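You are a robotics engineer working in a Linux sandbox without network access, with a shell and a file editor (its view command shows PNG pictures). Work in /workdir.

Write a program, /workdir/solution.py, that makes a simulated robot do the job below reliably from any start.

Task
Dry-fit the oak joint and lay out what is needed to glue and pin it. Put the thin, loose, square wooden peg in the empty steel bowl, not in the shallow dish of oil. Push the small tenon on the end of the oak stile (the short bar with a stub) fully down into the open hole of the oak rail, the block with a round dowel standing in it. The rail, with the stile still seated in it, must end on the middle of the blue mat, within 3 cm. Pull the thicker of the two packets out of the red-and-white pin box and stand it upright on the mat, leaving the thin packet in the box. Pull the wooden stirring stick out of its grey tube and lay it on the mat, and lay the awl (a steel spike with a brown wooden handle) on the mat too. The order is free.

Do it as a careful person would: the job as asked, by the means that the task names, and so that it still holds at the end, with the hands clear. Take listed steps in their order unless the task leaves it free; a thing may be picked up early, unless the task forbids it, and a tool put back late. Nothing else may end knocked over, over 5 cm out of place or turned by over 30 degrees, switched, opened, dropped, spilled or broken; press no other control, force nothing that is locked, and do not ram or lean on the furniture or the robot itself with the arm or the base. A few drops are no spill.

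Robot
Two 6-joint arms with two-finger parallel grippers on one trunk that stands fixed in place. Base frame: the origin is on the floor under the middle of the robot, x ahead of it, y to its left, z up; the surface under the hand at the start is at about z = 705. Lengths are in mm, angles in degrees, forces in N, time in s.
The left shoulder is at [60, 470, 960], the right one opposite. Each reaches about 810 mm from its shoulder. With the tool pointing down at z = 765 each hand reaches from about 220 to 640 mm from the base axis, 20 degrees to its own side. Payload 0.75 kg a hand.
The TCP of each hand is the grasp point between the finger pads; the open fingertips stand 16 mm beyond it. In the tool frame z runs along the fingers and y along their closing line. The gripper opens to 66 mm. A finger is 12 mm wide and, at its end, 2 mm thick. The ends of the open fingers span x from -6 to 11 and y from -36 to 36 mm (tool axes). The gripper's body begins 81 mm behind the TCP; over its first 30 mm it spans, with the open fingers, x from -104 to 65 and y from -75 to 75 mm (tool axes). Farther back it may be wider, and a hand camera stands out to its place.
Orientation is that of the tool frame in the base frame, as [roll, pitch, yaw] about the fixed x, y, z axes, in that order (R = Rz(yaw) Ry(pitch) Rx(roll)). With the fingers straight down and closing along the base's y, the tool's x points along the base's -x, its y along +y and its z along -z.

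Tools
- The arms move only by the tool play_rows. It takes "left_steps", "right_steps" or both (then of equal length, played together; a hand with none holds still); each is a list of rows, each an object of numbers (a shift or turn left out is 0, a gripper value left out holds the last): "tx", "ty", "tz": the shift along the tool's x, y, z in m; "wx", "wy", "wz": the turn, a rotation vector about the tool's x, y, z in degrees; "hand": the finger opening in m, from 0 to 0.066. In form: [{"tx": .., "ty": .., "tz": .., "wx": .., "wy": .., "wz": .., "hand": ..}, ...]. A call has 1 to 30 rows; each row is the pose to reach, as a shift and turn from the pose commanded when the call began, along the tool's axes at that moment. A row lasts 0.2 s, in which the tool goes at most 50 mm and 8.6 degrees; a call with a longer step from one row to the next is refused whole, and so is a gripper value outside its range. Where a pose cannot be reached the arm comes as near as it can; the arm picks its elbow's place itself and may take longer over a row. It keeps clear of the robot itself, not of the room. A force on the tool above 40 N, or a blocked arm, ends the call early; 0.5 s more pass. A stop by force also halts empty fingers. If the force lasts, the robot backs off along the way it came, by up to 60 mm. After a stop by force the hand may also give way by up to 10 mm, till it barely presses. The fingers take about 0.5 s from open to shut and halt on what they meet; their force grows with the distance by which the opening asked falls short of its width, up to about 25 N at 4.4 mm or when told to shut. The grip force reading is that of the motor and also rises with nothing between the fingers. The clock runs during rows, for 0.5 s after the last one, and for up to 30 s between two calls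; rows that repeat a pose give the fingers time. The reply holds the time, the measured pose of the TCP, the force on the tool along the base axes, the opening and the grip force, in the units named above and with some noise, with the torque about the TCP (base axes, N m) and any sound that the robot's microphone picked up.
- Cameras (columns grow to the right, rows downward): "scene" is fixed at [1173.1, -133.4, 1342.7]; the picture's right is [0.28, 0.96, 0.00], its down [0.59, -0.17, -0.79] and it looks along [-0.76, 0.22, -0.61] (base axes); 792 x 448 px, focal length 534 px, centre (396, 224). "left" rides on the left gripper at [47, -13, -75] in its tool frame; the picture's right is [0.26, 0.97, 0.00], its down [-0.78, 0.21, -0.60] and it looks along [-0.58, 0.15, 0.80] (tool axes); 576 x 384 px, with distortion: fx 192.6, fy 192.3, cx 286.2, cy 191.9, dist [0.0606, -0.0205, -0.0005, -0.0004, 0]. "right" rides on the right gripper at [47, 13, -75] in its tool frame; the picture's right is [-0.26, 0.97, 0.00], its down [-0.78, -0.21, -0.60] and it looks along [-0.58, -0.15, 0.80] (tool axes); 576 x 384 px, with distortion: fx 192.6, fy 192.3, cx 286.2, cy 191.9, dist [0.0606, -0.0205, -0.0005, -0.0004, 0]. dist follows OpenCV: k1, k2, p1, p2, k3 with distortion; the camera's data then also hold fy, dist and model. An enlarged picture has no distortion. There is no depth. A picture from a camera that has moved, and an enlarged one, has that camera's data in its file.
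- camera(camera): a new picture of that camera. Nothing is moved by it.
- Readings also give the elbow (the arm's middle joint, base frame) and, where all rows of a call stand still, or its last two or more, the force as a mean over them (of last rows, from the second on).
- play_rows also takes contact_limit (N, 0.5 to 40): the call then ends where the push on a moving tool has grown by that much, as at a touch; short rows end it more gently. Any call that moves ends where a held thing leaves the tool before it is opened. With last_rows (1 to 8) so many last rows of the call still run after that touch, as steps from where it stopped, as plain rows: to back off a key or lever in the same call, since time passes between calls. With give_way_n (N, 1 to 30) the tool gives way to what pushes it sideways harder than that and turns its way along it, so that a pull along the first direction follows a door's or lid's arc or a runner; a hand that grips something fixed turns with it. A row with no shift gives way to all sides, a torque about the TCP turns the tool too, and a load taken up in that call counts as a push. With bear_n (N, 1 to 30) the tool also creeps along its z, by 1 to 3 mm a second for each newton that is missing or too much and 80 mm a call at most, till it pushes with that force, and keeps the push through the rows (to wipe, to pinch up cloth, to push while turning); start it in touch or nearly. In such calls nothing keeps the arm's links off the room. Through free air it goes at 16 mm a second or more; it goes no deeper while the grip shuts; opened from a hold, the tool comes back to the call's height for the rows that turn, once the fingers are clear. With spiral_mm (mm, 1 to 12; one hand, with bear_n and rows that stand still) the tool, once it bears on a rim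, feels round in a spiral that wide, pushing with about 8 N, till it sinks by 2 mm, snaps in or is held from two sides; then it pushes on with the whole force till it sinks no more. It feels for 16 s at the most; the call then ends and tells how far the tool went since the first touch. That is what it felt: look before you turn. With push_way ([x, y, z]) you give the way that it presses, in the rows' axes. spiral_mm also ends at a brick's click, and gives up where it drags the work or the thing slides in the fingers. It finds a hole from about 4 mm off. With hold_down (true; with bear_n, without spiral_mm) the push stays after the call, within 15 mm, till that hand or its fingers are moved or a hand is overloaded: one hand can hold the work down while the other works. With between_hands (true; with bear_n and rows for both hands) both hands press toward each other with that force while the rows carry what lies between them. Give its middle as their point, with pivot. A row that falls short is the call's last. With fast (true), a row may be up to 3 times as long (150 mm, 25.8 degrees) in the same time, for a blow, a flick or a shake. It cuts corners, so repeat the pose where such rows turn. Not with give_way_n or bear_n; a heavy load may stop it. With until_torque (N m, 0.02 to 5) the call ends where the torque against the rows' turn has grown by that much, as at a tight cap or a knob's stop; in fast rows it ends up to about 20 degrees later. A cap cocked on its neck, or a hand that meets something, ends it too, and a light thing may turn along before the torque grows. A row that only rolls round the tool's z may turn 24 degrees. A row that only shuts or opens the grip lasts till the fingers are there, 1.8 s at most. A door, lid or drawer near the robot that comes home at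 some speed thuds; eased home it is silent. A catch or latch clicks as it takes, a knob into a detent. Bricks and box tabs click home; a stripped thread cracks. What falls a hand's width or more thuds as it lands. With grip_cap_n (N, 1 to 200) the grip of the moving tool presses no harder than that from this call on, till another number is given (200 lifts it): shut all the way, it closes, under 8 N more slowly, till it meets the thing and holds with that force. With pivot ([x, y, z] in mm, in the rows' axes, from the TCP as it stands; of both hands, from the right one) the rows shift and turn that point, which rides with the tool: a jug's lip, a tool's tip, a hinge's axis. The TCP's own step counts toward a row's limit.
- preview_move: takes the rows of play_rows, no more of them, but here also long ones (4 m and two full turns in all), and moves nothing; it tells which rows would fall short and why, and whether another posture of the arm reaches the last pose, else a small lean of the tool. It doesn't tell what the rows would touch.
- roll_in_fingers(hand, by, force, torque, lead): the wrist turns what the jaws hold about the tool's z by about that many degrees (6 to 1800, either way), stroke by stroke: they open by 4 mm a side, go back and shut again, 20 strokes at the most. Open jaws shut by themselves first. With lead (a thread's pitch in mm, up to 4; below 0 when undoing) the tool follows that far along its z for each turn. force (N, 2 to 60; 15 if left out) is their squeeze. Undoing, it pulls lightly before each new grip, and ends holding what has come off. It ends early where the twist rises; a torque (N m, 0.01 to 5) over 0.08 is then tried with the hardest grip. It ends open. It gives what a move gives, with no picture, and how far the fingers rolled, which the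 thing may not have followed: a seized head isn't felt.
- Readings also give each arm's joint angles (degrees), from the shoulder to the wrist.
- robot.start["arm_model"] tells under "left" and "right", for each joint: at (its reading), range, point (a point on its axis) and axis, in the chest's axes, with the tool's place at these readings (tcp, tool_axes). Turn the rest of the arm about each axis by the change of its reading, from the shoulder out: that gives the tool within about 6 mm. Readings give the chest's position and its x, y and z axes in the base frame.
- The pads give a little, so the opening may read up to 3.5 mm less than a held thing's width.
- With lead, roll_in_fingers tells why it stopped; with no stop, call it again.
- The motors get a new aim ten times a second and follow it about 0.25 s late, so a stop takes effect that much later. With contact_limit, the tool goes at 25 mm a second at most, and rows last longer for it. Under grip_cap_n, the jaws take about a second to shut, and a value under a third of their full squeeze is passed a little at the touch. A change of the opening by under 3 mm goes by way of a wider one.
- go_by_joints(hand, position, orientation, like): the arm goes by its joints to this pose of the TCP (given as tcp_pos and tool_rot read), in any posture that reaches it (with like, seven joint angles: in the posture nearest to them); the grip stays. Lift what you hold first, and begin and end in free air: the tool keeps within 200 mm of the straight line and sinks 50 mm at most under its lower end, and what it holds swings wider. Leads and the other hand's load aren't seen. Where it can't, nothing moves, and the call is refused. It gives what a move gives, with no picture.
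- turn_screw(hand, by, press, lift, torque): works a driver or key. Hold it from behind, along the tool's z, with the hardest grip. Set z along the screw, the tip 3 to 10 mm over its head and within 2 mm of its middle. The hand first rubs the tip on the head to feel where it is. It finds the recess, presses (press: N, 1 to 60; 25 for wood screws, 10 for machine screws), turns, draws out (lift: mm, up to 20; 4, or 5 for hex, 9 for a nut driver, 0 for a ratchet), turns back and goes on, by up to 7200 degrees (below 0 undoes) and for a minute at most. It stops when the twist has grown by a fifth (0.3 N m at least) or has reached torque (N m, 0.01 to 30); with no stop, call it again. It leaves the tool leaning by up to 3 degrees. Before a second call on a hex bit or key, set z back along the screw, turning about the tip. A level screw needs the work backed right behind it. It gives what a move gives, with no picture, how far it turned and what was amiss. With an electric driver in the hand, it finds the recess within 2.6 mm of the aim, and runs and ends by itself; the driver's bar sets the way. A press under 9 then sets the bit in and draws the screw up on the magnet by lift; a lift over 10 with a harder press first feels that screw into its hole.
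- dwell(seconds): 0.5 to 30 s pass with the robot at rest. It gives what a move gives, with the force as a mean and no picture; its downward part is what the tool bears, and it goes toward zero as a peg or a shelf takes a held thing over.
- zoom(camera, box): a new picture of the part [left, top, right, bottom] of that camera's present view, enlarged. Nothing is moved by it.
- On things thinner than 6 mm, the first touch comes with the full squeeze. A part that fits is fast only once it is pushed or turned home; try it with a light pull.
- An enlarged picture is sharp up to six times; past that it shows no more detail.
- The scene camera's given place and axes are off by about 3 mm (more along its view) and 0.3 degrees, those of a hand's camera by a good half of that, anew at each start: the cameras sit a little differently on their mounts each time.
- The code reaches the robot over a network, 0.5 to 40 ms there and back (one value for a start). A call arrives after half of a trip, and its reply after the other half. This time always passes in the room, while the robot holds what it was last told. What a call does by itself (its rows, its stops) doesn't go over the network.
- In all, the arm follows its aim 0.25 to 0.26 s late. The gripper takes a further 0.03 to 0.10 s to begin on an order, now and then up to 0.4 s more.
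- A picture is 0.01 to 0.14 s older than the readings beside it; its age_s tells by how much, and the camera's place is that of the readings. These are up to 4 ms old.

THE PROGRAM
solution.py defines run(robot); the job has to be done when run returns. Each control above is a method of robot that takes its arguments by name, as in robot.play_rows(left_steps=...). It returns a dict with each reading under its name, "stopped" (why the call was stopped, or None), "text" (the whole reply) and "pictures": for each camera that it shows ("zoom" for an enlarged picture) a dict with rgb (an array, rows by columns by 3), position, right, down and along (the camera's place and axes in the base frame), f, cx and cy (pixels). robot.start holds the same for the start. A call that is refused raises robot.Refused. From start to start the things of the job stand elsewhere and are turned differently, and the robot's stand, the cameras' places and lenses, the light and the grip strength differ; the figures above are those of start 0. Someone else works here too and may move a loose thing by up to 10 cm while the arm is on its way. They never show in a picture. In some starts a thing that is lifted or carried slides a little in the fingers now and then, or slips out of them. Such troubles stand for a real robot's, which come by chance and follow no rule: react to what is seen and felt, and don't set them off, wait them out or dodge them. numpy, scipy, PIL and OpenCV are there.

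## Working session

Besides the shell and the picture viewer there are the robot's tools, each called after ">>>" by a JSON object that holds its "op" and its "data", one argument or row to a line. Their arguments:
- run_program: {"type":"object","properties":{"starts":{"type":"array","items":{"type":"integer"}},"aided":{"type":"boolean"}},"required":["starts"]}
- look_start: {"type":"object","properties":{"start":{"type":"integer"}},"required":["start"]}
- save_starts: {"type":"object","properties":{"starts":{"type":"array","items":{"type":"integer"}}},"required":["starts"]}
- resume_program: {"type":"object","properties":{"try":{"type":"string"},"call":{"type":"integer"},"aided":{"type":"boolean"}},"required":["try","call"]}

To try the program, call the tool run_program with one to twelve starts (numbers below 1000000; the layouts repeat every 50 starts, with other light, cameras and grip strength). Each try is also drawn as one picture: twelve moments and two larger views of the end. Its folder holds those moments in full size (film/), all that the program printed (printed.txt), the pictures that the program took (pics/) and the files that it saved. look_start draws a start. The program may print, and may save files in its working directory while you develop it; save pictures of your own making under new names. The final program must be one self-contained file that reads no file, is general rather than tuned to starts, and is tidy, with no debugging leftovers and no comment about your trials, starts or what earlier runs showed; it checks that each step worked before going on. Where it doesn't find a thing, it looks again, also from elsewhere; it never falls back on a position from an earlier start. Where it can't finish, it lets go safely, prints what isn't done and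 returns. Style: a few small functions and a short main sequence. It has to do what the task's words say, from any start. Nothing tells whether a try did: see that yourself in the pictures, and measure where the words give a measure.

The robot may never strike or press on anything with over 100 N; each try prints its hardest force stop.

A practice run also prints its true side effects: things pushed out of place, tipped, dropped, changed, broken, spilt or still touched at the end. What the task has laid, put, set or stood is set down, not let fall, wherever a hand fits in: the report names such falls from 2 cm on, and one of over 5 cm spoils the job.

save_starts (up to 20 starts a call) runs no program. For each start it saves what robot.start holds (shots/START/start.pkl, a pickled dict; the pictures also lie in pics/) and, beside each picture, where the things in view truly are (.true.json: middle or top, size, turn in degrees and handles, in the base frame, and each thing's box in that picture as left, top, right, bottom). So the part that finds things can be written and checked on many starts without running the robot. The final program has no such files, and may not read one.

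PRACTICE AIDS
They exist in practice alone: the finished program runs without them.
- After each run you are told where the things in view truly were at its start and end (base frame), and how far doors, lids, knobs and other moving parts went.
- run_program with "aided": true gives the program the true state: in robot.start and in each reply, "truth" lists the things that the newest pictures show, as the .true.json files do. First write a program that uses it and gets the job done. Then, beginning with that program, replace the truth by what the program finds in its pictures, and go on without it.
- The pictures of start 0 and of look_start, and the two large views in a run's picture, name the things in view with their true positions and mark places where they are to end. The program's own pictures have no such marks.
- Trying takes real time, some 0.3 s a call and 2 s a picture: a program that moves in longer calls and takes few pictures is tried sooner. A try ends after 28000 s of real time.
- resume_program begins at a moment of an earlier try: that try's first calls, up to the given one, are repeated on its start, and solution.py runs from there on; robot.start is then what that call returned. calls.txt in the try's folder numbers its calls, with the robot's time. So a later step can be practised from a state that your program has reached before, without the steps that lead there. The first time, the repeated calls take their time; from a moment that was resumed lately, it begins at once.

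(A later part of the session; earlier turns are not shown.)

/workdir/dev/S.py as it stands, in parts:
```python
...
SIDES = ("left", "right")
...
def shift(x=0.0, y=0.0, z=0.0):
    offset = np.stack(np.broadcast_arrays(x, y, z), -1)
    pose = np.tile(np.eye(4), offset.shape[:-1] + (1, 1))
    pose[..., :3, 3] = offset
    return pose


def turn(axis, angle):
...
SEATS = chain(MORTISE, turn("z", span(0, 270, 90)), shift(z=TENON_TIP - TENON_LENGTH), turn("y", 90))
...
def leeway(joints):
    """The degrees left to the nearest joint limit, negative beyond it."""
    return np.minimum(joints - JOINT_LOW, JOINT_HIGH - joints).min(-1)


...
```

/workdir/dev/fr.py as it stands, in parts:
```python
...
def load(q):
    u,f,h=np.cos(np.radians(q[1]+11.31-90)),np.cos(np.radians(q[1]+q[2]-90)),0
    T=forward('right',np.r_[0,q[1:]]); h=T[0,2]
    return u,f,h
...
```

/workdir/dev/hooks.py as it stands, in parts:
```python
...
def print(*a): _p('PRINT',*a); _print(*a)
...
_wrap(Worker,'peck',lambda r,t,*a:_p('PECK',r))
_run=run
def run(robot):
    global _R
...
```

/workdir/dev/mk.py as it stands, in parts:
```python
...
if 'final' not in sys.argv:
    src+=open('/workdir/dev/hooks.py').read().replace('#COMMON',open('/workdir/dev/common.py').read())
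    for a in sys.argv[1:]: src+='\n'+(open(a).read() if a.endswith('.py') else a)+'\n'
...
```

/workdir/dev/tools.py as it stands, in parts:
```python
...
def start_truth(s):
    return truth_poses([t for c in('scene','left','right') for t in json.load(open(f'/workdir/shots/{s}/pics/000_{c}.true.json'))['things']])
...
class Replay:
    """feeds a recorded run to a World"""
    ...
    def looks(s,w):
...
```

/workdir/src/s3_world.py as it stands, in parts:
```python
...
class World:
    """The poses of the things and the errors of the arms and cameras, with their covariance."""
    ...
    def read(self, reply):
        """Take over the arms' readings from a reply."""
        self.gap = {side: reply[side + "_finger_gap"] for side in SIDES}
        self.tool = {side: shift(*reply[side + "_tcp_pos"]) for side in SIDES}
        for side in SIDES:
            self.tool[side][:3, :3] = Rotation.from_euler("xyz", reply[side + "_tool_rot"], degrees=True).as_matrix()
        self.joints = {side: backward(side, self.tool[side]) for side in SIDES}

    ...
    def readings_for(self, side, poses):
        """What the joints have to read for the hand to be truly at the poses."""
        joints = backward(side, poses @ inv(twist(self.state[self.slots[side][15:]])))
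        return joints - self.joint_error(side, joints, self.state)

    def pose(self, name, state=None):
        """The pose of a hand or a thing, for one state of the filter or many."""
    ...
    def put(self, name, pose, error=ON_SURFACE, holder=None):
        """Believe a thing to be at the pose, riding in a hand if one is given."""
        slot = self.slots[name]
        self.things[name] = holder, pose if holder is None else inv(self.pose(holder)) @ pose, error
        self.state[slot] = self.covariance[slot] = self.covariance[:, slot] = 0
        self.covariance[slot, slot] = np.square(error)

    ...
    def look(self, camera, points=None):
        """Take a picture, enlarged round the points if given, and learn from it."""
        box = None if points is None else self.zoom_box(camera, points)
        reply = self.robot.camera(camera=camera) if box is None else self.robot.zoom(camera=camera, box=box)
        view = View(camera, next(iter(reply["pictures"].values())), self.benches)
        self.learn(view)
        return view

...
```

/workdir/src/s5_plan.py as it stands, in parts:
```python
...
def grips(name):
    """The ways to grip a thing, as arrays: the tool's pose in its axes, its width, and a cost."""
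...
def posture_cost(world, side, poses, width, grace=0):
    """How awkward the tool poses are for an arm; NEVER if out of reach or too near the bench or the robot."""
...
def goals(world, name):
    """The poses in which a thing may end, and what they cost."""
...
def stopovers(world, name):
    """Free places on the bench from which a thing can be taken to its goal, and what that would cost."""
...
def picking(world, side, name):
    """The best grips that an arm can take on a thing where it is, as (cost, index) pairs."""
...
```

```bash
cd /workdir/dev; grep "best\|GRIP\|PLACE\|nudge\|PECK\|press\|fingers 0" ../runs/010_start0/dbg.txt | cut -c1-190; export OMP_NUM_THREADS=1; python3 t_plan.py 0; tail -12 ../runs/010_start0/dbg.txt | head -2
```

```text
[8 9s]   best mat 0.94 [ 579.6 -162.9  707. ] 90 1.8s [-0.4 -2.9  0. ]
[8 9s]   best rail 0.81 [ 287.1 -105.4  725. ] 91 3.3s [-1.9 -3.4  0. ]
[8 9s]   best stile 0.18 [ 286.6 -145.8  785.1] 38 0.9s [-35.4  84.2  65.1]
[8 9s]   best stile 0.79 [ 319.8 -233.8  720. ] 0 2.5s [-2.2 -3.8  0. ]
[8 9s]   best bowl 0.76 [353.9  61.9 728. ] 3 0.9s [-1.1 -3.1  0. ]
[8 9s]   best box 0.73 [589.6  97.2 742.5] -0 4.3s [-0.4 -2.8  0.5]
[8 9s]   best packet 0.60 [575.5 111.6 752. ] 1 1.0s [-2.5 -2.4  0. ]
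[8 9s]   best packet 0.60 [255.2  57.8 748. ] 171 2.0s [-322.8  -56.2   -4. ]
[8 9s]   best thin packet 0.69 [610.4  71.7 762.9] -0 1.0s [ 0.4 -3.3 -0.1]
[8 9s]   best tube 0.84 [419.7 237.  760. ] 2 1.1s [-0.3 -3.   0. ]
[8 9s]   best stick 0.74 [427.4 240.6 807.9] 172 1.8s [-7.6  0.6 -0.1]
[8 9s]   best awl 0.59 [710.8 258.8 720.1] -74 2.2s [-0.2 -4.2 -0.9]
[8 9s]   best peg 0.79 [ 277.2 -134.2  750. ] -176 1.4s [-0.8 -3.2  0. ]
[8 9s]   best peg 0.00 [364.   64.9 717. ] 73 0.7s [ 86.  195.9 -33. ]
[11 41s]   best packet 0.75 [577.3 111.  752. ] -1 1.2s [-0.7 -3.   0. ]
[11 41s]   best awl 0.61 [710.1 259.6 720.1] -74 3.4s [-0.9 -3.4 -0.9]
[15 56s]   best awl 0.57 [710.2 259.7 720.1] -74 4.4s [-0.8 -3.3 -0.9]
[15 56s] GRIP peg right [ 276.7 -133.7  766.3] lean 15 toward -176 x 4 q [  52.6   35.6  100.    10.9   55.5 -141.7] site [-0.2  0.  16.3] 0.2s
[27 90s]     fingers 0 -> 8.8
[30 92s]   best stile 0.19 [ 289.3 -146.7  777.6] 129 0.4s [-32.7  83.3  57.6]
[30 92s]   best stile 0.28 [ 297.8 -229.6  720. ] -174 1.1s [-24.2   0.4   0. ]
[30 92s] PLACE peg True [354.8  62.4 719. ] 60 hand [354.4  62.  734.1] lean 14 toward 61 x -120 0.0s
[53 135s]   best stile 0.12 [ 286.7 -143.5  781.5] 18 0.9s [-35.3  86.5  61.5]
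[53 135s]   best stile 0.78 [ 319.9 -233.   720. ] 0 2.2s [-2.1 -3.   0. ]
[53 135s] GRIP rail right [ 287.6 -100.7  733.6] lean 15 toward 90 x -90 q [ 55.3  35.4 109.7  19.2  24.2 -55.6] site [3.5 0.  8.3] 0.6s
[63 163s]     fingers 0 -> 59.4
[66 164s] PLACE rail True [ 579.2 -162.8  729. ] -0 hand [ 584.4 -162.7  737.6] lean 15 toward -1 x -180 0.1s
[82 193s] GRIP stile right [ 310.4 -232.5  727.9] lean 23 toward -0 x -180 q [ 55.   29.1 131.5 -75.6  19.  122.7] site [-11.   0.   8.] 0.1s
[95 216s]     fingers 0 -> 38.9
[98 218s] PLACE stile True [ 539.1 -162.7  781.6] 136 hand [ 539.1 -171.1  792.5] lean 68 toward 90 x 90 0.0s
[112 248s]       nudge [0.05, 0.0, -0.02] way [-3.8 -0.6 -7.1] cross [-1.2  0. ] lead [0.14, -0.29, -0.81] F [-8.8, -3.9, 5.6]
[113 249s]       nudge [0.02, 0.0, 0.12] way [-3.8 -0.7 -7. ] cross [-1.3 -0.1] lead [0.15, -0.31, -0.68] F [-7.5, -3.7, 5.1]
[114 250s]       nudge [0.02, 0.0, 0.12] way [-3.8 -1.1 -5.9] cross [-1.6 -0.6] lead [0.15, -0.51, -0.46] F [-11.9, -3.7, 5.3]
[115 250s]       nudge [-0.01, 0.0, 0.12] way [-3.9 -1.2 -5.9] cross [-1.7 -0.7] lead [0.13, -0.51, -0.36] F [-6.1, -1.4, 4.1]
[116 251s]       nudge [-0.02, 0.0, 0.12] way [-4.1 -1.3 -5.9] cross [-1.9 -0.7] lead [0.12, -0.58, -0.12] F [-7.5, -2.7, 5.7]
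[117 252s]       nudge [-0.02, 0.0, 0.12] way [-4.3 -1.5 -6. ] cross [-2.2 -0.9] lead [0.07, -0.51, -0.14] F [3.5, 0.7, 2.6]
[118 252s]       nudge [-0.03, 0.0, 0.12] way [-4.  -1.4 -5.7] cross [-1.9 -0.8] lead [0.05, -0.54, 0.0] F [-7.3, -1.7, 4.1]
[119 253s]       nudge [-0.03, 0.0, 0.12] way [-3.6 -1.3 -5.3] cross [-1.7 -0.8] lead [0.03, -0.59, 0.15] F [-2.6, 0.8, 4.7]
[120 254s]       nudge [-0.03, 0.0, 0.12] way [-3.3 -1.2 -5. ] cross [-1.5 -0.7] lead [0.01, -0.6, 0.23] F [-3.2, 1.3, 4.6]
[121 255s]       nudge [-0.03, 0.0, 0.12] way [-1.9 -0.7 -4. ] cross [-0.4 -0.3] lead [0.01, -0.56, 0.01] F [3.4, 1.2, 2.6]
[122 255s]       nudge [-0.01, 0.0, 0.09] way [-1.7 -0.7 -3.8] cross [-0.3 -0.3] lead [-0.0, -0.62, 0.19] F [-0.7, 0.2, 3.2]
[123 257s]       nudge [0.0, 0.61, 0.0] way [ 0.9 -0.2  0.3] cross [ 0.8 -0.2] lead [-0.0, -0.29, -0.19] F [-14.4, -3.8, 9.2]
[124 258s]       nudge [0.0, 1.2, -0.71] way [2.2 0.6 7. ] cross [-0.6 -0.1] lead [0.09, 0.08, -0.85] F [-11.0, -2.8, 7.3]
[124 258s] PECK True
[127 263s]     press 15 {} [ 541.6 -168.2  792.2]
[134 272s] GRIP packet left [554.8 112.  802.4] lean 38 toward -0 x 180 q [ 43.5  47.2  74.9 -43.4  37.6  74.4] site [-24.    0.   50.4] 0.9s
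[152 308s]     fingers 0 -> 43.5
[155 310s] PLACE packet True [540.7 -62.1 752. ] -45 hand [522.1 -44.  801.9] lean 37 toward -45 x 135 0.1s
0: rail x 289.0
   peg | r lean 15>-176 [ 0. -0. 16.] -> [355.  65.] y-120 lean 15>60
   rail | r lean 15>90 [4. 0. 8.] -> [ 580. -160.] y60 lean 15>60
   stile | r lean 23>0 [-11.   0.   8.] -> [ 560. -195.] y150 lean 68>-30
   packet | l lean 38>0 [-24.   0.  50.] -> [530. -60.] y-75 lean 38>-75
   stick | l lean 51>0 [-35.  -0. -17.] -> [ 350. -120.] y-60 lean 30>-60 | r lean 8>120 [ 73.  -0. -15.] -> [ 610. -220.] y-120 lean 8>60
   awl | l lean 36>-54 [-48.  -3.  10.] -> [ 350. -150.] y-60 lean 34>-60 | r lean 11>-60 [-41.   0.   7.] -> [ 650. -240.] y75 lean 18>23 6s
[175 344s] PRINT no arm can take the stick
[175 344s] PRINT no arm can take the awl
```

```bash
cd /workdir/dev; python3 - <<'E'
s=open('hooks.py').read()
s=s.replace("_run=run\n","""def _snap(w,tag):
    d={k:v for k,v in w.__dict__.items() if k not in('robot','first')}; _pickle.dump(d,open(f'w{_R.n:03d}_{tag}.pkl','wb'))
_cg,_cp=choose_grip,choose_place
def choose_grip(w,n): _snap(w,'g'+n); return _cg(w,n)
def choose_place(w,s,n,g): _snap(w,'p'+n); return _cp(w,s,n,g)
_run=run
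""")
open('hooks.py','w').write(s)
open('tools.py','a').write('''
def snap(run,pat):
    w=World.__new__(World); f=sorted(glob.glob(f'/workdir/runs/{run}/w{pat}*.pkl'))[-1]; w.__dict__.update(pickle.load(open(f,'rb'))); return w
def lean(T): return f'lean {np.degrees(np.arccos(-T[2,2])):.0f}>{np.degrees(np.arctan2(T[1,2],T[0,2])):.0f}'
''')
E
cat > d2.py <<'E'
from tools import *
R=Replay('010_start0'); w=World(R); T=start_truth(0)
for n in T: w.put(n,shift(0,-3,0)@T[n])
for k,cam in enumerate(R.looks(w)):
    if R.n>15: break
    w.look(cam)
print(w.state[w.slots['left']][:9],w.state[w.slots['right']][:9])
w.put('rail',shift(579,-163,729)); w.put('stile',w.pose('rail')@SEATS[0]); w.put('packet',shift(540,-62,752)@turn('z',-45)); w.put('peg',w.pose('bowl'))
for n in('stick','awl'):
    print(n,[len(picking(w,s,n)) for s in SIDES],len(goals(w,n)[0]),len(stopovers(w,n)[0]))
    H=w.pose(n)@grips(n)[0]; q=w.readings_for('left',H); ok=leeway(q)>-3; print(ok.sum()); 
    for h,x,c,c2 in list(zip(H[ok],q[ok],posture_cost(w,'left',H[ok],16),posture_cost(w,'left',H[ok]@shift(z=-55),16)))[:400:25]: print('   ',lean(h),x,min(c,99).__round__(1),min(c2,99).__round__(1))
im=np.uint8(w.bare.reshape(91,-1)*255); cv2.imwrite('/workdir/pics/z.png',cv2.resize(im,None,fx=5,fy=5,interpolation=0))
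E
python3 d2.py; grep "^\[\(29\|30\) " ../runs/010_start0/dbg.txt | cut -c1-300
```

```text
[ 0.6  0.2 -0.5 -0.3 -0.  -0.3  0.  -0.1 -0. ] [-1.1 -0.5 -0.   2.6  0.4  0.7 -0.  -0.  -0. ]
stick [100, 0] 30 352
418
    lean 46>-180 [ 22.7  64.1  41.3  19.4 117.5  26.1] 6.4 99
    lean 74>0 [  53.2   38.   131.4 -122.3   67.3   -9.3] 8.2 9.8
    lean 44>0 [ 44.4  21.9 125.8 -91.7  29.3 128.8] 4.8 4.2
    lean 46>-180 [  22.8   59.8   43.6   19.9  119.3 -152.9] 99 99
    lean 66>0 [  51.6   26.3  132.9 -116.9   54.6  -20.2] 5.8 5.6
    lean 36>0 [ 41.3  16.7 120.7 -59.3  27.3  93.2] 3.2 2.8
    lean 104>0 [  54.9   66.5  116.7 -123.3  105.2    2.9] 99 99
    lean 36>0 [ 43.6  24.5 124.7 -81.6  24.6 -60.1] 3.4 3.1
    lean 111>0 [  50.3   54.8  121.5 -129.5  108.5   -2.9] 99 99
    lean 51>0 [ 46.8  15.1 128.3 -93.6  35.2 -50.2] 4.2 3.9
    lean 44>0 [ 44.1  12.4 124.1 -72.4  30.7 106.3] 4.0 3.5
    lean 89>0 [  55.2   60.4  121.4 -123.6   89.4    1.6] 99 99
    lean 51>0 [  48.    34.1  128.2 -116.2   40.9  159.5] 7.6 6.7
    lean 89>0 [  53.    33.9  132.4 -124.6   80.4  -11.1] 8.3 10.8
    lean 21>0 [  36.5   14.   108.4  -18.6   42.5 -130. ] 2.2 2.1
    lean 74>0 [  51.    21.7  132.8 -118.1   59.2  156.8] 9.2 8.8
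awl [3, 0] 3675 1407
143
    lean 24>-37 [ 12.2  70.6  36.5  12.2  52.3 -69.8] 99 2.5
    lean 43>-38 [   9.3   62.2   63.1   52.6   24.4 -117.7] 99 4.5
    lean 45>20 [ 23.8  67.2  53.9 -54.8  37.4 -11.8] 99 3.6
    lean 43>-58 [   4.3   67.3   50.8   50.4   45.5 -106.4] 99 4.3
    lean 49>-46 [   5.9   63.    64.2   69.7   30.5 -136.1] 99 5.3
    lean 46>31 [ 25.2  69.7  48.4 -54.6  47.4 -12.6] 99 4.1
[29 92s] look scene f3192 1.1s rail:0.77/0.67[-0.8 -2.5  0.3] peg:0.61/0.44[-1.  -2.1  0.9]
[30 92s] look right f337 0.8s rail:0.78/0.78[-0.9 -2.6  0.3] stile:0.16/0.22[-0.5 -3.  -0. ] peg:0.51/0.42[-1.8 -3.1  0.2]
[30 92s]   track stile 0.16/0.33 [ 321.5 -233.   720. ] [-0.5 -3.  -0. ]  0.2s
[30 92s]   best stile 0.19 [ 289.3 -146.7  777.6] 129 0.4s [-32.7  83.3  57.6]
[30 92s]   best stile 0.28 [ 297.8 -229.6  720. ] -174 1.1s [-24.2   0.4   0. ]
[30 92s]   track peg 0.58/0.84 [ 278.2 -130.1  804.2] [-1.8 -3.1  0.2] inhand [ -0.6   0.   15.1   0.2 165.5   0.5] 0.2s
[30 92s] PLACE peg True [354.8  62.4 719. ] 60 hand [354.4  62.  734.1] lean 14 toward 61 x -120 0.0s
```

View /workdir/pics/z.png

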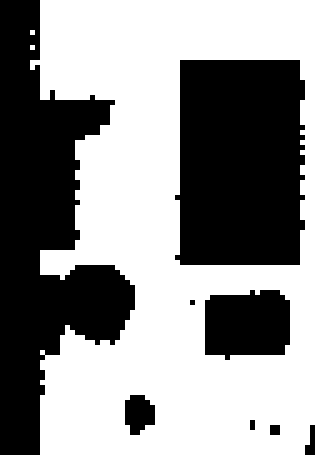

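```bash
cd /workdir; ls; ls dev src runs; wc -l src/*; cat src/s1_*.py src/s2_*.py
```

```text
dev
pics
runs
shots
solution.py
src
start0
summ.py
summ2.py
dev:
S.py
a1.py
a2.py
a3.py
a4.py
a5.py
a6.py
a7.py
b1.py
b2.py
b3.py
c1.py
c2.py
c3.py
c4.py
c5.py
c6.py
c7.py
c8.py
col.py
common.py
d1.py
d2.py
e1.py
e1p.py
e1q.py
ed.py
fr.py
g1.py
hooks.py
lg.py
mk.py
p1.py
p2.py
plib.py
sh.py
sumplan.py
t_plan.py
tools.py
vis0.py

runs:
003_start0
004_start0
005_start1
006_start0
007_start1
007_start13
007_start18
007_start19
007_start2
007_start3
007_start32
007_start6
007_start7
007_start9
008_start0
009_start0
010_start0

src:
s1_geometry.py
s2_vision.py
s3_world.py
s4_motion.py
s5_plan.py
s6_task.py
  241 src/s1_geometry.py
  204 src/s2_vision.py
  290 src/s3_world.py
  178 src/s4_motion.py
  201 src/s5_plan.py
  211 src/s6_task.py
 1325 total
"""Dry-fit the oak joint and lay out the pin packet, the stirring stick and the awl.

The things are found by matching their shapes to the camera pictures. One Kalman filter
holds their poses together with the errors of the arms and cameras, so that every look
also calibrates the robot. Grips, set-down places and paths are chosen by reach and
clearance. Lengths are in mm, angles in degrees, poses are 4 x 4 matrices in the base frame.
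"""
from functools import lru_cache
from itertools import product

import cv2
import numpy as np
from numpy.linalg import inv, norm
from scipy.spatial import ConvexHull, cKDTree
from scipy.spatial.transform import Rotation

TABLE = 705.0
SIDES = ("left", "right")


class Setback(Exception):
    """A step did not work out; the thing has to be looked for and tried again."""


# ---------------------------------------------------------------- poses

def shift(x=0.0, y=0.0, z=0.0):
    offset = np.stack(np.broadcast_arrays(x, y, z), -1)
    pose = np.tile(np.eye(4), offset.shape[:-1] + (1, 1))
    pose[..., :3, 3] = offset
    return pose


def turn(axis, angle):
    i, j = {"x": (1, 2), "y": (2, 0), "z": (0, 1)}[axis]
    angle = np.radians(angle)
    pose = np.tile(np.eye(4), np.shape(angle) + (1, 1))
    pose[..., i, i] = pose[..., j, j] = np.cos(angle)
    pose[..., j, i], pose[..., i, j] = np.sin(angle), -np.sin(angle)
    return pose


def twist(six):
    """The pose given by a shift and a rotation vector."""
    six = np.asarray(six, float)
    pose = shift(*np.moveaxis(six[..., :3], -1, 0))
    pose[..., :3, :3] = Rotation.from_rotvec(six[..., 3:], degrees=True).as_matrix()
    return pose


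def between(a, b):
    """The shift and rotation vector, in the axes of pose a, that lead to pose b."""
    step = inv(a) @ b
    spin = Rotation.from_matrix(step[..., :3, :3]).as_rotvec(degrees=True)
    return np.concatenate([step[..., :3, 3], spin], -1)


def apply(pose, points):
    return points @ np.swapaxes(pose[..., :3, :3], -1, -2) + pose[..., None, :3, 3]


def chain(*groups):
    """All products of one pose out of each group."""
    poses = np.eye(4)[None]
    for group in groups:
        poses = (poses[:, None] @ np.reshape(group, (1, -1, 4, 4))).reshape(-1, 4, 4)
    return poses


def span(low, high, step):
    return np.arange(low, high + step / 2, step)


def grid(xs, ys, zs=0.0):
    return shift(*np.meshgrid(xs, ys, zs)).reshape(-1, 4, 4)


def heading(pose):
    return np.degrees(np.arctan2(pose[..., 1, 0], pose[..., 0, 0]))


# ---------------------------------------------------------------- shapes

def block(length, width, height, at=(0, 0, 0)):
    signs = np.array([[x, y, z] for x in (-1, 1) for y in (-1, 1) for z in (-1, 1)])
    return signs * [length, width, height] / 2 + at


def lathe(profile, axis="z", at=(0, 0, 0), sides=24):
    """The corners of a round body; the profile lists (place on the axis, radius)."""
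    angles = np.arange(sides) * 2 * np.pi / sides
    points = np.array([[r * np.cos(a), r * np.sin(a), h] for h, r in profile for a in angles])
    return (points if axis == "z" else points[:, [2, 0, 1]]) + at


class Shape:
    """A union of convex parts, with points along its edges and on its skin."""

    def __init__(self, *parts, spacing=4.0, open_top=False):
        self.open_top, self.corners, self.planes = open_top, np.vstack(parts), []
        self.centre = (self.corners.min(0) + self.corners.max(0)) / 2
        self.radius = norm(self.corners - self.centre, axis=1).max()
        edges, skin, rng = [], [], np.random.default_rng(0)
        for points in parts:
            hull = ConvexHull(points)
            self.planes.append(np.unique(hull.equations.round(4), axis=0))
            for i, (face, normal) in enumerate(zip(points[hull.simplices], hull.equations[:, :3])):
                area = norm(np.cross(face[1] - face[0], face[2] - face[0])) / 2
                if not (open_top and abs(normal[2]) > 0.99 and face[0, 2] > 0):
                    skin.append(rng.dirichlet([1, 1, 1], int(area / spacing ** 2 + rng.random())) @ face)
                for k, j in enumerate(hull.neighbors[i]):
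                    (a, b), other = np.delete(face, k, 0), hull.equations[j, :3]
                    count = round(norm(b - a) / spacing)
                    if j > i and normal @ other < 0.9999:
                        edges += [np.r_[a + (b - a) * (n + 0.5) / count, (b - a) / norm(b - a), normal, other]
                                  for n in range(count)]
        self.edge, self.along, *self.normals = np.split(np.array(edges), 4, axis=1)
        self.skin = rng.permutation(np.vstack(skin))
        self.points = np.vstack([self.corners, self.edge, self.skin])

    def outline(self, eyes):
        """For each eye (in the shape's axes), which edge points lie on a contour or a sharp edge."""
        one, two = (eyes @ n.T > (self.edge * n).sum(1) for n in self.normals)
        return (one != two) | (one & ((self.normals[0] * self.normals[1]).sum(1) < 0.5))

    def hit(self, eye, rays):
        """How many ray lengths from the eye each ray meets the shape, or infinity."""
        found = np.full(len(rays), np.inf)
        aside = norm(np.cross(self.centre - eye, rays), axis=1) / norm(rays, axis=1)
        near = np.flatnonzero(aside < self.radius)
        for planes in self.planes:
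            rate = rays[near] @ planes[:, :3].T
            reach = -(planes[:, :3] @ eye + planes[:, 3] + 0.2) / np.where(rate == 0, 1e-9, rate)
            entries = np.where(rate < 0, reach, -np.inf)
            first, last = entries.max(1), np.where(rate < 0, np.inf, reach).min(1)
            meets = (first > 0) & (first < last)
            if self.open_top:
                first = np.where(planes[entries.argmax(1), 2] > 0.99, last, first)
            found[near] = np.minimum(found[near], np.where(meets, first, np.inf))
        return found

    def distance(self, points):
        """The least distance of the points from the shape, negative inside, at most 30."""
        box = (points > self.corners.min(0) - 30) & (points < self.corners.max(0) + 30)
        points = points[box.all(1)]
        return min((points @ p[:, :3].T + p[:, 3]).max(1).min(initial=30) for p in self.planes)


SHAPES = {
    "mat": Shape(block(320, 200, 4), spacing=10),
    "rail": Shape(block(150, 60, 40), block(12, 12, 0.02, (-40, 0, 20)),
                  lathe([(20, 5), (66, 5)], at=(40, 0, 0), sides=10), spacing=3),
    "stile": Shape(block(90, 40, 30, (-12.5, 0, 0)), block(25, 10, 10, (45, 0, 0)), spacing=3),
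    "bowl": Shape(lathe([(-23, 25), (-13, 43), (0, 52.5), (23, 60)], sides=36), spacing=5, open_top=True),
    "box": Shape(block(130, 85, 75), block(124, 79, 0.02, (0, 0, 37.5)), open_top=True),
    "packet": Shape(block(90, 44, 86)),
    "thin packet": Shape(block(70, 20, 108)),
    "tube": Shape(lathe([(-55, 24), (55, 24)]), lathe([(54.98, 21), (55, 21)]), open_top=True),
    "stick": Shape(block(200, 16, 6)),
    "awl": Shape(lathe([(-65, 7.4), (-53, 18.8), (-25.5, 16.8), (0, 7.5)], "x"),
                 lathe([(0, 7.5), (10, 7.5)], "x"), lathe([(10, 2.5), (65, 2.5)], "x", sides=8), spacing=3),
    "peg": Shape(block(60, 10, 10), spacing=2),
}
BEAM, BEAM_POSE = Shape(block(120, 1200, 40), spacing=12), shift(110, 0, 813)
LINK = Shape(block(340, 70, 70, (150, 0, 0)), spacing=50)
FINGER_EDGE = np.array([[14.1, 51.1, -15], [9.1, 32.8, 15.8], [-0.9, 32.6, 15.8], [-11.6, 35.4, -15]])
MORTISE = shift(-40, 0, 20)
TENON_LENGTH, TENON_TIP = 25.0, 57.5
SEATS = chain(MORTISE, turn("z", span(0, 270, 90)), shift(z=TENON_TIP - TENON_LENGTH), turn("y", 90))


@lru_cache(maxsize=None)
def hand_shape(gap, stroke=0):
    """The gripper in the tool's axes, with the fingers that far apart and the room they sweep in a stroke."""
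    sections = [(16, -3, 11, 2), (-45, -26, 28, 28), (-68, -24, 24, 28)]
    fingers = [np.array([[x, side * (gap / 2 + y), z] for z, left, right, thick in sections
                         for x in (left, right) for y in (-stroke / 2, thick)]) for side in (-1, 1)]
    return Shape(*fingers, block(66, 150, 36, (0, 0, -84)), block(44, 44, 26, (50, 0, -77)),
                 block(76, 46, 50, (-68, 0, -104)), block(70, 70, 130, (0, 0, -165)), spacing=50)


def resting(name):
    """The ways in which a thing can lie, as poses over the point of the surface beneath it."""
    rolls = {"peg": span(0, 270, 90), "stile": span(0, 270, 90), "stick": span(0, 180, 180),
             "awl": np.array([0, -15, 15, -30, 30, -45, 45])}.get(name, np.zeros(1))
    poses = turn("y", 4 if name == "awl" else 0) @ turn("x", rolls)
    return shift(z=-apply(poses, SHAPES[name].corners)[..., 2].min(1)) @ poses


# ---------------------------------------------------------------- arm kinematics

UPPER_ARM, FOREARM, HAND_LENGTH, ELBOW_OFFSET = 305.9, 300.0, 199.7, 11.31
JOINT_LOW = np.array([-170, -95, 24, -168, 10, -168])
JOINT_HIGH = np.array([170, 68.5, 170, 168, 120, 168])


def shoulder(side):
    return np.array([60, 470 if side == "left" else -470, 960])


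def links(side, joints):
    """The poses of the upper arm, the forearm and the tool."""
    q, sign = np.moveaxis(joints, -1, 0), -1 if side == "left" else 1
    upper = shift(*shoulder(side)) @ turn("z", sign * q[0]) @ turn("y", q[1] + ELBOW_OFFSET - 90)
    fore = upper @ shift(UPPER_ARM) @ turn("y", q[2] - ELBOW_OFFSET)
    wrist = fore @ shift(FOREARM) @ turn("x", sign * q[3]) @ turn("y", q[4]) @ turn("x", sign * q[5])
    return upper, fore, wrist @ shift(HAND_LENGTH) @ turn("y", 90)


def forward(side, joints):
    return links(side, joints)[2]


def backward(side, poses):
    """The joint angles, elbow up and wrist bent forward, that give the tool poses."""
    sign = -1 if side == "left" else 1
    x, y, z = np.moveaxis(poses[..., :3, 3] - HAND_LENGTH * poses[..., :3, 2] - shoulder(side), -1, 0)
    far, swing = np.sqrt(x * x + y * y + z * z), np.degrees(np.arctan2(y, x))

    def corner(a, b, opposite):
        return np.degrees(np.arccos(np.clip((a * a + b * b - opposite ** 2) / (2 * a * b), -1, 1)))

    bend = 180 - corner(UPPER_ARM, FOREARM, far)
    dip = np.degrees(np.arctan2(-z, np.hypot(x, y))) - corner(UPPER_ARM, far, FOREARM)
    m = turn("y", -dip - bend) @ turn("z", -swing) @ poses @ turn("y", -90)
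    wrist = np.degrees([np.arctan2(m[..., 1, 0], -m[..., 2, 0]), np.arccos(np.clip(m[..., 0, 0], -1, 1)),
                        np.arctan2(m[..., 0, 1], m[..., 0, 2])])
    return np.stack([sign * swing, dip + 90 - ELBOW_OFFSET, bend + ELBOW_OFFSET,
                     sign * wrist[0], wrist[1], sign * wrist[2]], -1)


def leeway(joints):
    """The degrees left to the nearest joint limit, negative beyond it."""
    return np.minimum(joints - JOINT_LOW, JOINT_HIGH - joints).min(-1)


def tool_pose(point, yaw=0.0, lean=0.0):
    """Fingers down, their tips swung out by lean toward the direction yaw."""
    return shift(*point) @ turn("z", yaw) @ turn("y", 180 - lean)


# ---------------------------------------------------------------- pictures

# Colours as ranges of (lightness, red against blue, magenta against green), in logarithms
# and relative to the bench top, which takes out the light and the camera's colour cast.
BENCH = [(-0.35, -0.07, -0.04), (0.25, 0.09, 0.04)]
BLUE = [(-1.2, -0.85, -0.05), (-0.1, -0.35, 0.15)]
OAK = [(-1.3, 0.2, -0.17), (0.2, 0.65, -0.02)]
PALE = [(-0.7, -0.04, -0.16), (0.4, 0.3, -0.04)]
STEEL = [(-1.2, -0.42, 0.01), (0.6, -0.15, 0.13)]
GREY = [(-1.2, -0.26, -0.03), (-0.12, 0.03, 0.07)]
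BROWN = [(-1.5, -0.06, 0.0), (-0.25, 0.24, 0.1)]
WHITE = [(-0.5, -0.35, 0.01), (0.6, -0.1, 0.13)]
RED = [(-1.4, -0.1, 0.14), (0.3, 1.6, 1.3)]
COLOURS = {"mat": [BLUE], "rail": [OAK], "stile": [OAK], "bowl": [STEEL, GREY], "box": [GREY, WHITE, RED],
           "packet": [GREY, WHITE, RED], "thin packet": [GREY, WHITE, RED], "tube": [GREY],
           "stick": [PALE], "awl": [BROWN], "peg": [PALE], "bench": [BENCH]}


class View:
    """One picture without distortion, and the pose of its camera."""

    def __init__(self, camera, picture, benches):
        self.camera, self.masks, rgb = camera, {}, picture["rgb"]
        self.focal = np.array([picture["f"], picture.get("fy", picture["f"])])
        self.middle = np.array([picture["cx"], picture["cy"]]) - 0.5
        self.size = np.array(rgb.shape[1::-1])
        self.valid = np.ones(rgb.shape[:2], np.uint8)
        if "dist" in picture:
            lens = np.vstack([np.c_[np.diag(self.focal), self.middle], [0, 0, 1]]), np.array(picture["dist"], float)
            rgb, self.valid = cv2.undistort(rgb, *lens), cv2.undistort(self.valid, *lens)
        self.valid = cv2.erode(self.valid, np.ones((9, 9)), borderValue=0) > 0
        self.given = shift(*picture["position"])
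        axes = np.c_[picture["right"], picture["down"], picture["along"]]
        self.given[:3, :3] = Rotation.from_matrix(axes).as_matrix()
        self.pose, self.bodies = self.given, []
        smooth = cv2.GaussianBlur(rgb.astype(np.float32), (0, 0), 0.8)
        self.lab = cv2.cvtColor(smooth / 255, cv2.COLOR_RGB2Lab) * np.float32([1, 1.5, 1.5])
        self.tone = np.log(smooth + 8) @ np.float32([[1 / 3, 1, 1], [1 / 3, 0, -2], [1 / 3, -1, 1]])
        if camera not in benches:
            benches[camera] = self.bench_tone()
        self.tone -= benches[camera]

    def bench_tone(self):
        pixels, inside = self.pixels(grid(span(280, 720, 12), span(-400, 450, 12), TABLE)[:, :3, 3])
        tones = self.tone[pixels][inside]
        return np.median(tones[tones[:, 0] > np.percentile(tones[:, 0], 50)], axis=0)

    def project(self, points):
        """The picture coordinates and the depth of points of the room."""
        local = (points - self.pose[:3, 3]) @ self.pose[:3, :3]
        depth = np.maximum(local[..., 2], 1)
        return local[..., :2] / depth[..., None] * self.focal + self.middle, depth

    def index(self, spots):
        spots = np.clip(spots + 0.5, 0, self.size - 1).astype(int)
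        return spots[..., 1], spots[..., 0]

    def sample(self, spots):
        return cv2.remap(self.lab, np.float32(spots), None, cv2.INTER_LINEAR, borderMode=cv2.BORDER_REPLICATE)

    def pixels(self, points, cover=None):
        """Where the points fall, and whether they are in the picture and not behind the cover."""
        spots, depth = self.project(points)
        rows, columns = self.index(spots)
        seen = self.valid[rows, columns]
        if cover is not None:
            seen &= depth < cover[rows // 3, columns // 3] + 3
        return (rows, columns), seen

    def first_hit(self, bodies, rays):
        """How far along the rays from the camera the first of the (shape, pose) bodies lies."""
        return np.min([shape.hit(apply(inv(pose), self.pose[None, :3, 3])[0], rays @ pose[:3, :3])
                       for shape, pose in bodies], axis=0)

    def cover(self, bodies):
        """A coarse depth picture of the bodies and the robot."""
        spots = np.stack(np.meshgrid(*(np.arange(1, n + 2, 3) for n in self.size)), -1)
        rays = np.c_[(spots.reshape(-1, 2) - self.middle) / self.focal, np.ones(spots[..., 0].size)]
        depths = self.first_hit(bodies + self.bodies, rays @ self.pose[:3, :3].T)
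        return cv2.erode(np.minimum(depths, 1e4).reshape(spots.shape[:2]), np.ones((3, 3)))

    def colour(self, name):
        """For each pixel, how well it suits the thing's colours, from 0 to 1."""
        if name not in self.masks:
            off = [(np.maximum(low - self.tone, self.tone - high) / [0.15, 0.05, 0.025]).max(-1)
                   for low, high in np.float32(COLOURS[name])]
            self.masks[name] = np.clip(1 - np.min(off, axis=0), 0, 1)
        return self.masks[name]

    def across(self, points, along):
        """The picture coordinates of edge points, the unit vectors across the edge, and the depth."""
        spots, depth = self.project(points)
        tangent = self.project(points + along)[0] - spots
        return spots, tangent[:, ::-1] * [1, -1] / (norm(tangent, axis=1, keepdims=True) + 1e-9), depth

    def colour_evidence(self, name, poses, cover, count=40):
        """Per pose: the share of the skin that shows the right colour, and the share in sight."""
        pixels, seen = self.pixels(apply(poses, SHAPES[name].skin[:count]), cover)
        return np.array([(self.colour(name)[pixels] * seen).mean(1), seen.mean(1)])

    def edge_evidence(self, name, poses, cover, slack):
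        """Per pose: the share of the outline with an edge within slack, and the share in sight."""
        shape, eyes = SHAPES[name], apply(inv(poses), self.pose[None, :3, 3])[:, 0]
        every = 1 if slack < 3 else 3
        which, point = np.nonzero(shape.outline(eyes)[:, ::every])
        point, axes = point * every, poses[which, :3, :3]
        points = np.einsum("nij,nj->ni", axes, shape.edge[point]) + poses[which, :3, 3]
        spots, across, depth = self.across(points, np.einsum("nij,nj->ni", axes, shape.along[point]))
        reach = across * np.maximum(slack * self.focal[0] / depth, 1.3)[:, None]
        step_across, step_along = (norm(self.lab[self.index(spots + r)] - self.lab[self.index(spots - r)], axis=1)
                                   for r in (reach, reach[:, ::-1] * [1, -1]))
        seen = self.pixels(points, cover)[1]
        strength = np.tanh(np.maximum(step_across - step_along, 0) / 8) * seen
        sums = [np.bincount(which, w, len(poses)) for w in (strength, seen, None)]
        return np.array(sums[:2]) / np.maximum(sums[2], 1)

    def edge_offsets(self, name, pose, bodies, reach):
        """For the visible outline: pixels to the nearest edge, their slope by the pose, and a weight."""
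        shape, eye = SHAPES[name], self.pose[:3, 3]
        keep = shape.outline(apply(inv(pose), eye[None]))[0]
        points, along = apply(pose, shape.edge[keep]), shape.along[keep] @ pose[:3, :3].T
        keep = self.pixels(points)[1] & (self.first_hit(bodies + self.bodies, points - eye) > 0.995)
        if keep.sum() < 5:
            return np.zeros(0), np.zeros((0, 6)), np.zeros(0)
        points = points[keep]
        spots, across, depth = self.across(points, along[keep])
        steps = span(-reach - 1.5, reach + 1.5, 0.5)
        lines = spots[:, None] + across[:, None] * steps[:, None]
        colours = sum(self.sample(lines + k * across[:, None, ::-1] * [1, -1]) for k in (-1.5, 0, 1.5)) / 3
        change = norm(colours[:, 4:] - colours[:, :-4], axis=2)
        before, here, after, steps = change[:, :-2], change[:, 1:-1], change[:, 2:], steps[3:-3]
        merit = (here >= after) * (here > before) * np.tanh(here / 12) * np.exp(-(steps / reach) ** 2)
        best = np.arange(len(points)), merit.argmax(1)
        offsets = steps[best[1]] + (before - after)[best] / np.minimum(before + after - 2 * here, -1e-6)[best] / 4
        slope = np.stack([((self.project(points + 0.01 * axis)[0] - spots) * across).sum(1) * 100
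                          for axis in pose[:3, :3].T], 1)
        slope = np.c_[slope, np.radians(np.cross(apply(inv(pose), points), slope))]
        return offsets, slope, np.tanh(here[best] / 8) ** 2 * (merit[best] > 0)


def support(name, poses, views, covers, slack):
    """How well the views bear out each pose of a thing, from 0 to 1, and how much they show."""
    colour = sum(v.colour_evidence(name, poses, c) for v, c in zip(views, covers))
    edges = sum(v.edge_evidence(name, poses, c, slack) for v, c in zip(views, covers))
    return np.sqrt(colour[0] / (colour[1] + 0.03)) * edges[0] / (edges[1] + 0.1), edges[1]


def climb(merit, start, spread, rounds=((1, 4), (0.6, 2.5), (0.3, 1.5), (0.12, 1)), count=150, freedoms=6):
    """Random search round a pose, ever closer, for the best merit(poses, slack)."""
    rng = np.random.default_rng(0)
    for scale, slack in rounds:
        poses = np.concatenate([start[None], spread(start, rng.normal(size=(count, freedoms)) * scale)])
        merits = merit(poses, slack)
        start = poses[merits.argmax()]
    return merits.max(), start


def mount_error(view, mount):
    """How far a hand camera sits from its given place, told by the outline of the open fingers."""
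    corners = apply(inv(mount), np.vstack([FINGER_EDGE, FINGER_EDGE * [1, -1, 1]])).reshape(2, -1, 3)
    sides = np.diff(corners, axis=1)
    points = (corners[:, :-1] + np.linspace(0.15, 0.85, 10)[:, None, None, None] * sides).reshape(-1, 3)
    view.pose = np.eye(4)
    across = view.across(points, np.tile(sides.reshape(-1, 3), (10, 1)) / 20)[1]

    def merit(offsets, slack):
        spots = view.project(points - offsets[:, None])[0]
        one, two = (view.sample(spots + side * slack * across)[..., 0] for side in (-1, 1))
        return np.tanh(abs(one - two) / 30).mean(1)

    return climb(merit, np.zeros(3), lambda offset, noise: offset + 2 * noise, count=500, freedoms=3)[1]


def scatter(error, axes=np.eye(4)):
    """A spread for climb that shifts and turns a pose about its middle, where its error allows."""
    def spread(pose, noise):
        centre = axes.copy()
        centre[:3, 3] = pose[:3, 3]
        return centre @ twist(noise * error * (np.array(error) > 0.5)) @ inv(centre) @ pose
    return spread


def best_pose(name, poses, views, covers, spread):
    """The pose near one of the given ones that the views support best, with its support."""
    def merit(candidates, slack):
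        score, shown = support(name, candidates, views, covers, slack)
        return score * np.minimum(shown / 0.4, 1)

    def tint(candidates):
        right, seen = sum(view.colour_evidence(name, candidates, cover, 16) for view, cover in zip(views, covers))
        return np.minimum(right / (seen + 0.02), 0.75) * (seen > 0.15)

    def best_first(candidates, rate, count):
        rates = np.concatenate([rate(part) for part in np.array_split(candidates, len(candidates) // 3000 + 1)])
        return candidates[np.argsort(-rates, kind="stable")[:count]]

    poses = best_first(np.random.default_rng(0).permutation(poses), tint, 12000)
    poses, results = best_first(poses, lambda part: merit(part, 4), 2000), []
    while len(poses) and len(results) < 6:
        results.append(climb(merit, poses[0], spread))
        poses = poses[norm(between(poses[0], poses) * [1, 1, 1, 0.5, 0.5, 0.5], axis=1) > 12]
    return max(results, key=lambda result: result[0])
```

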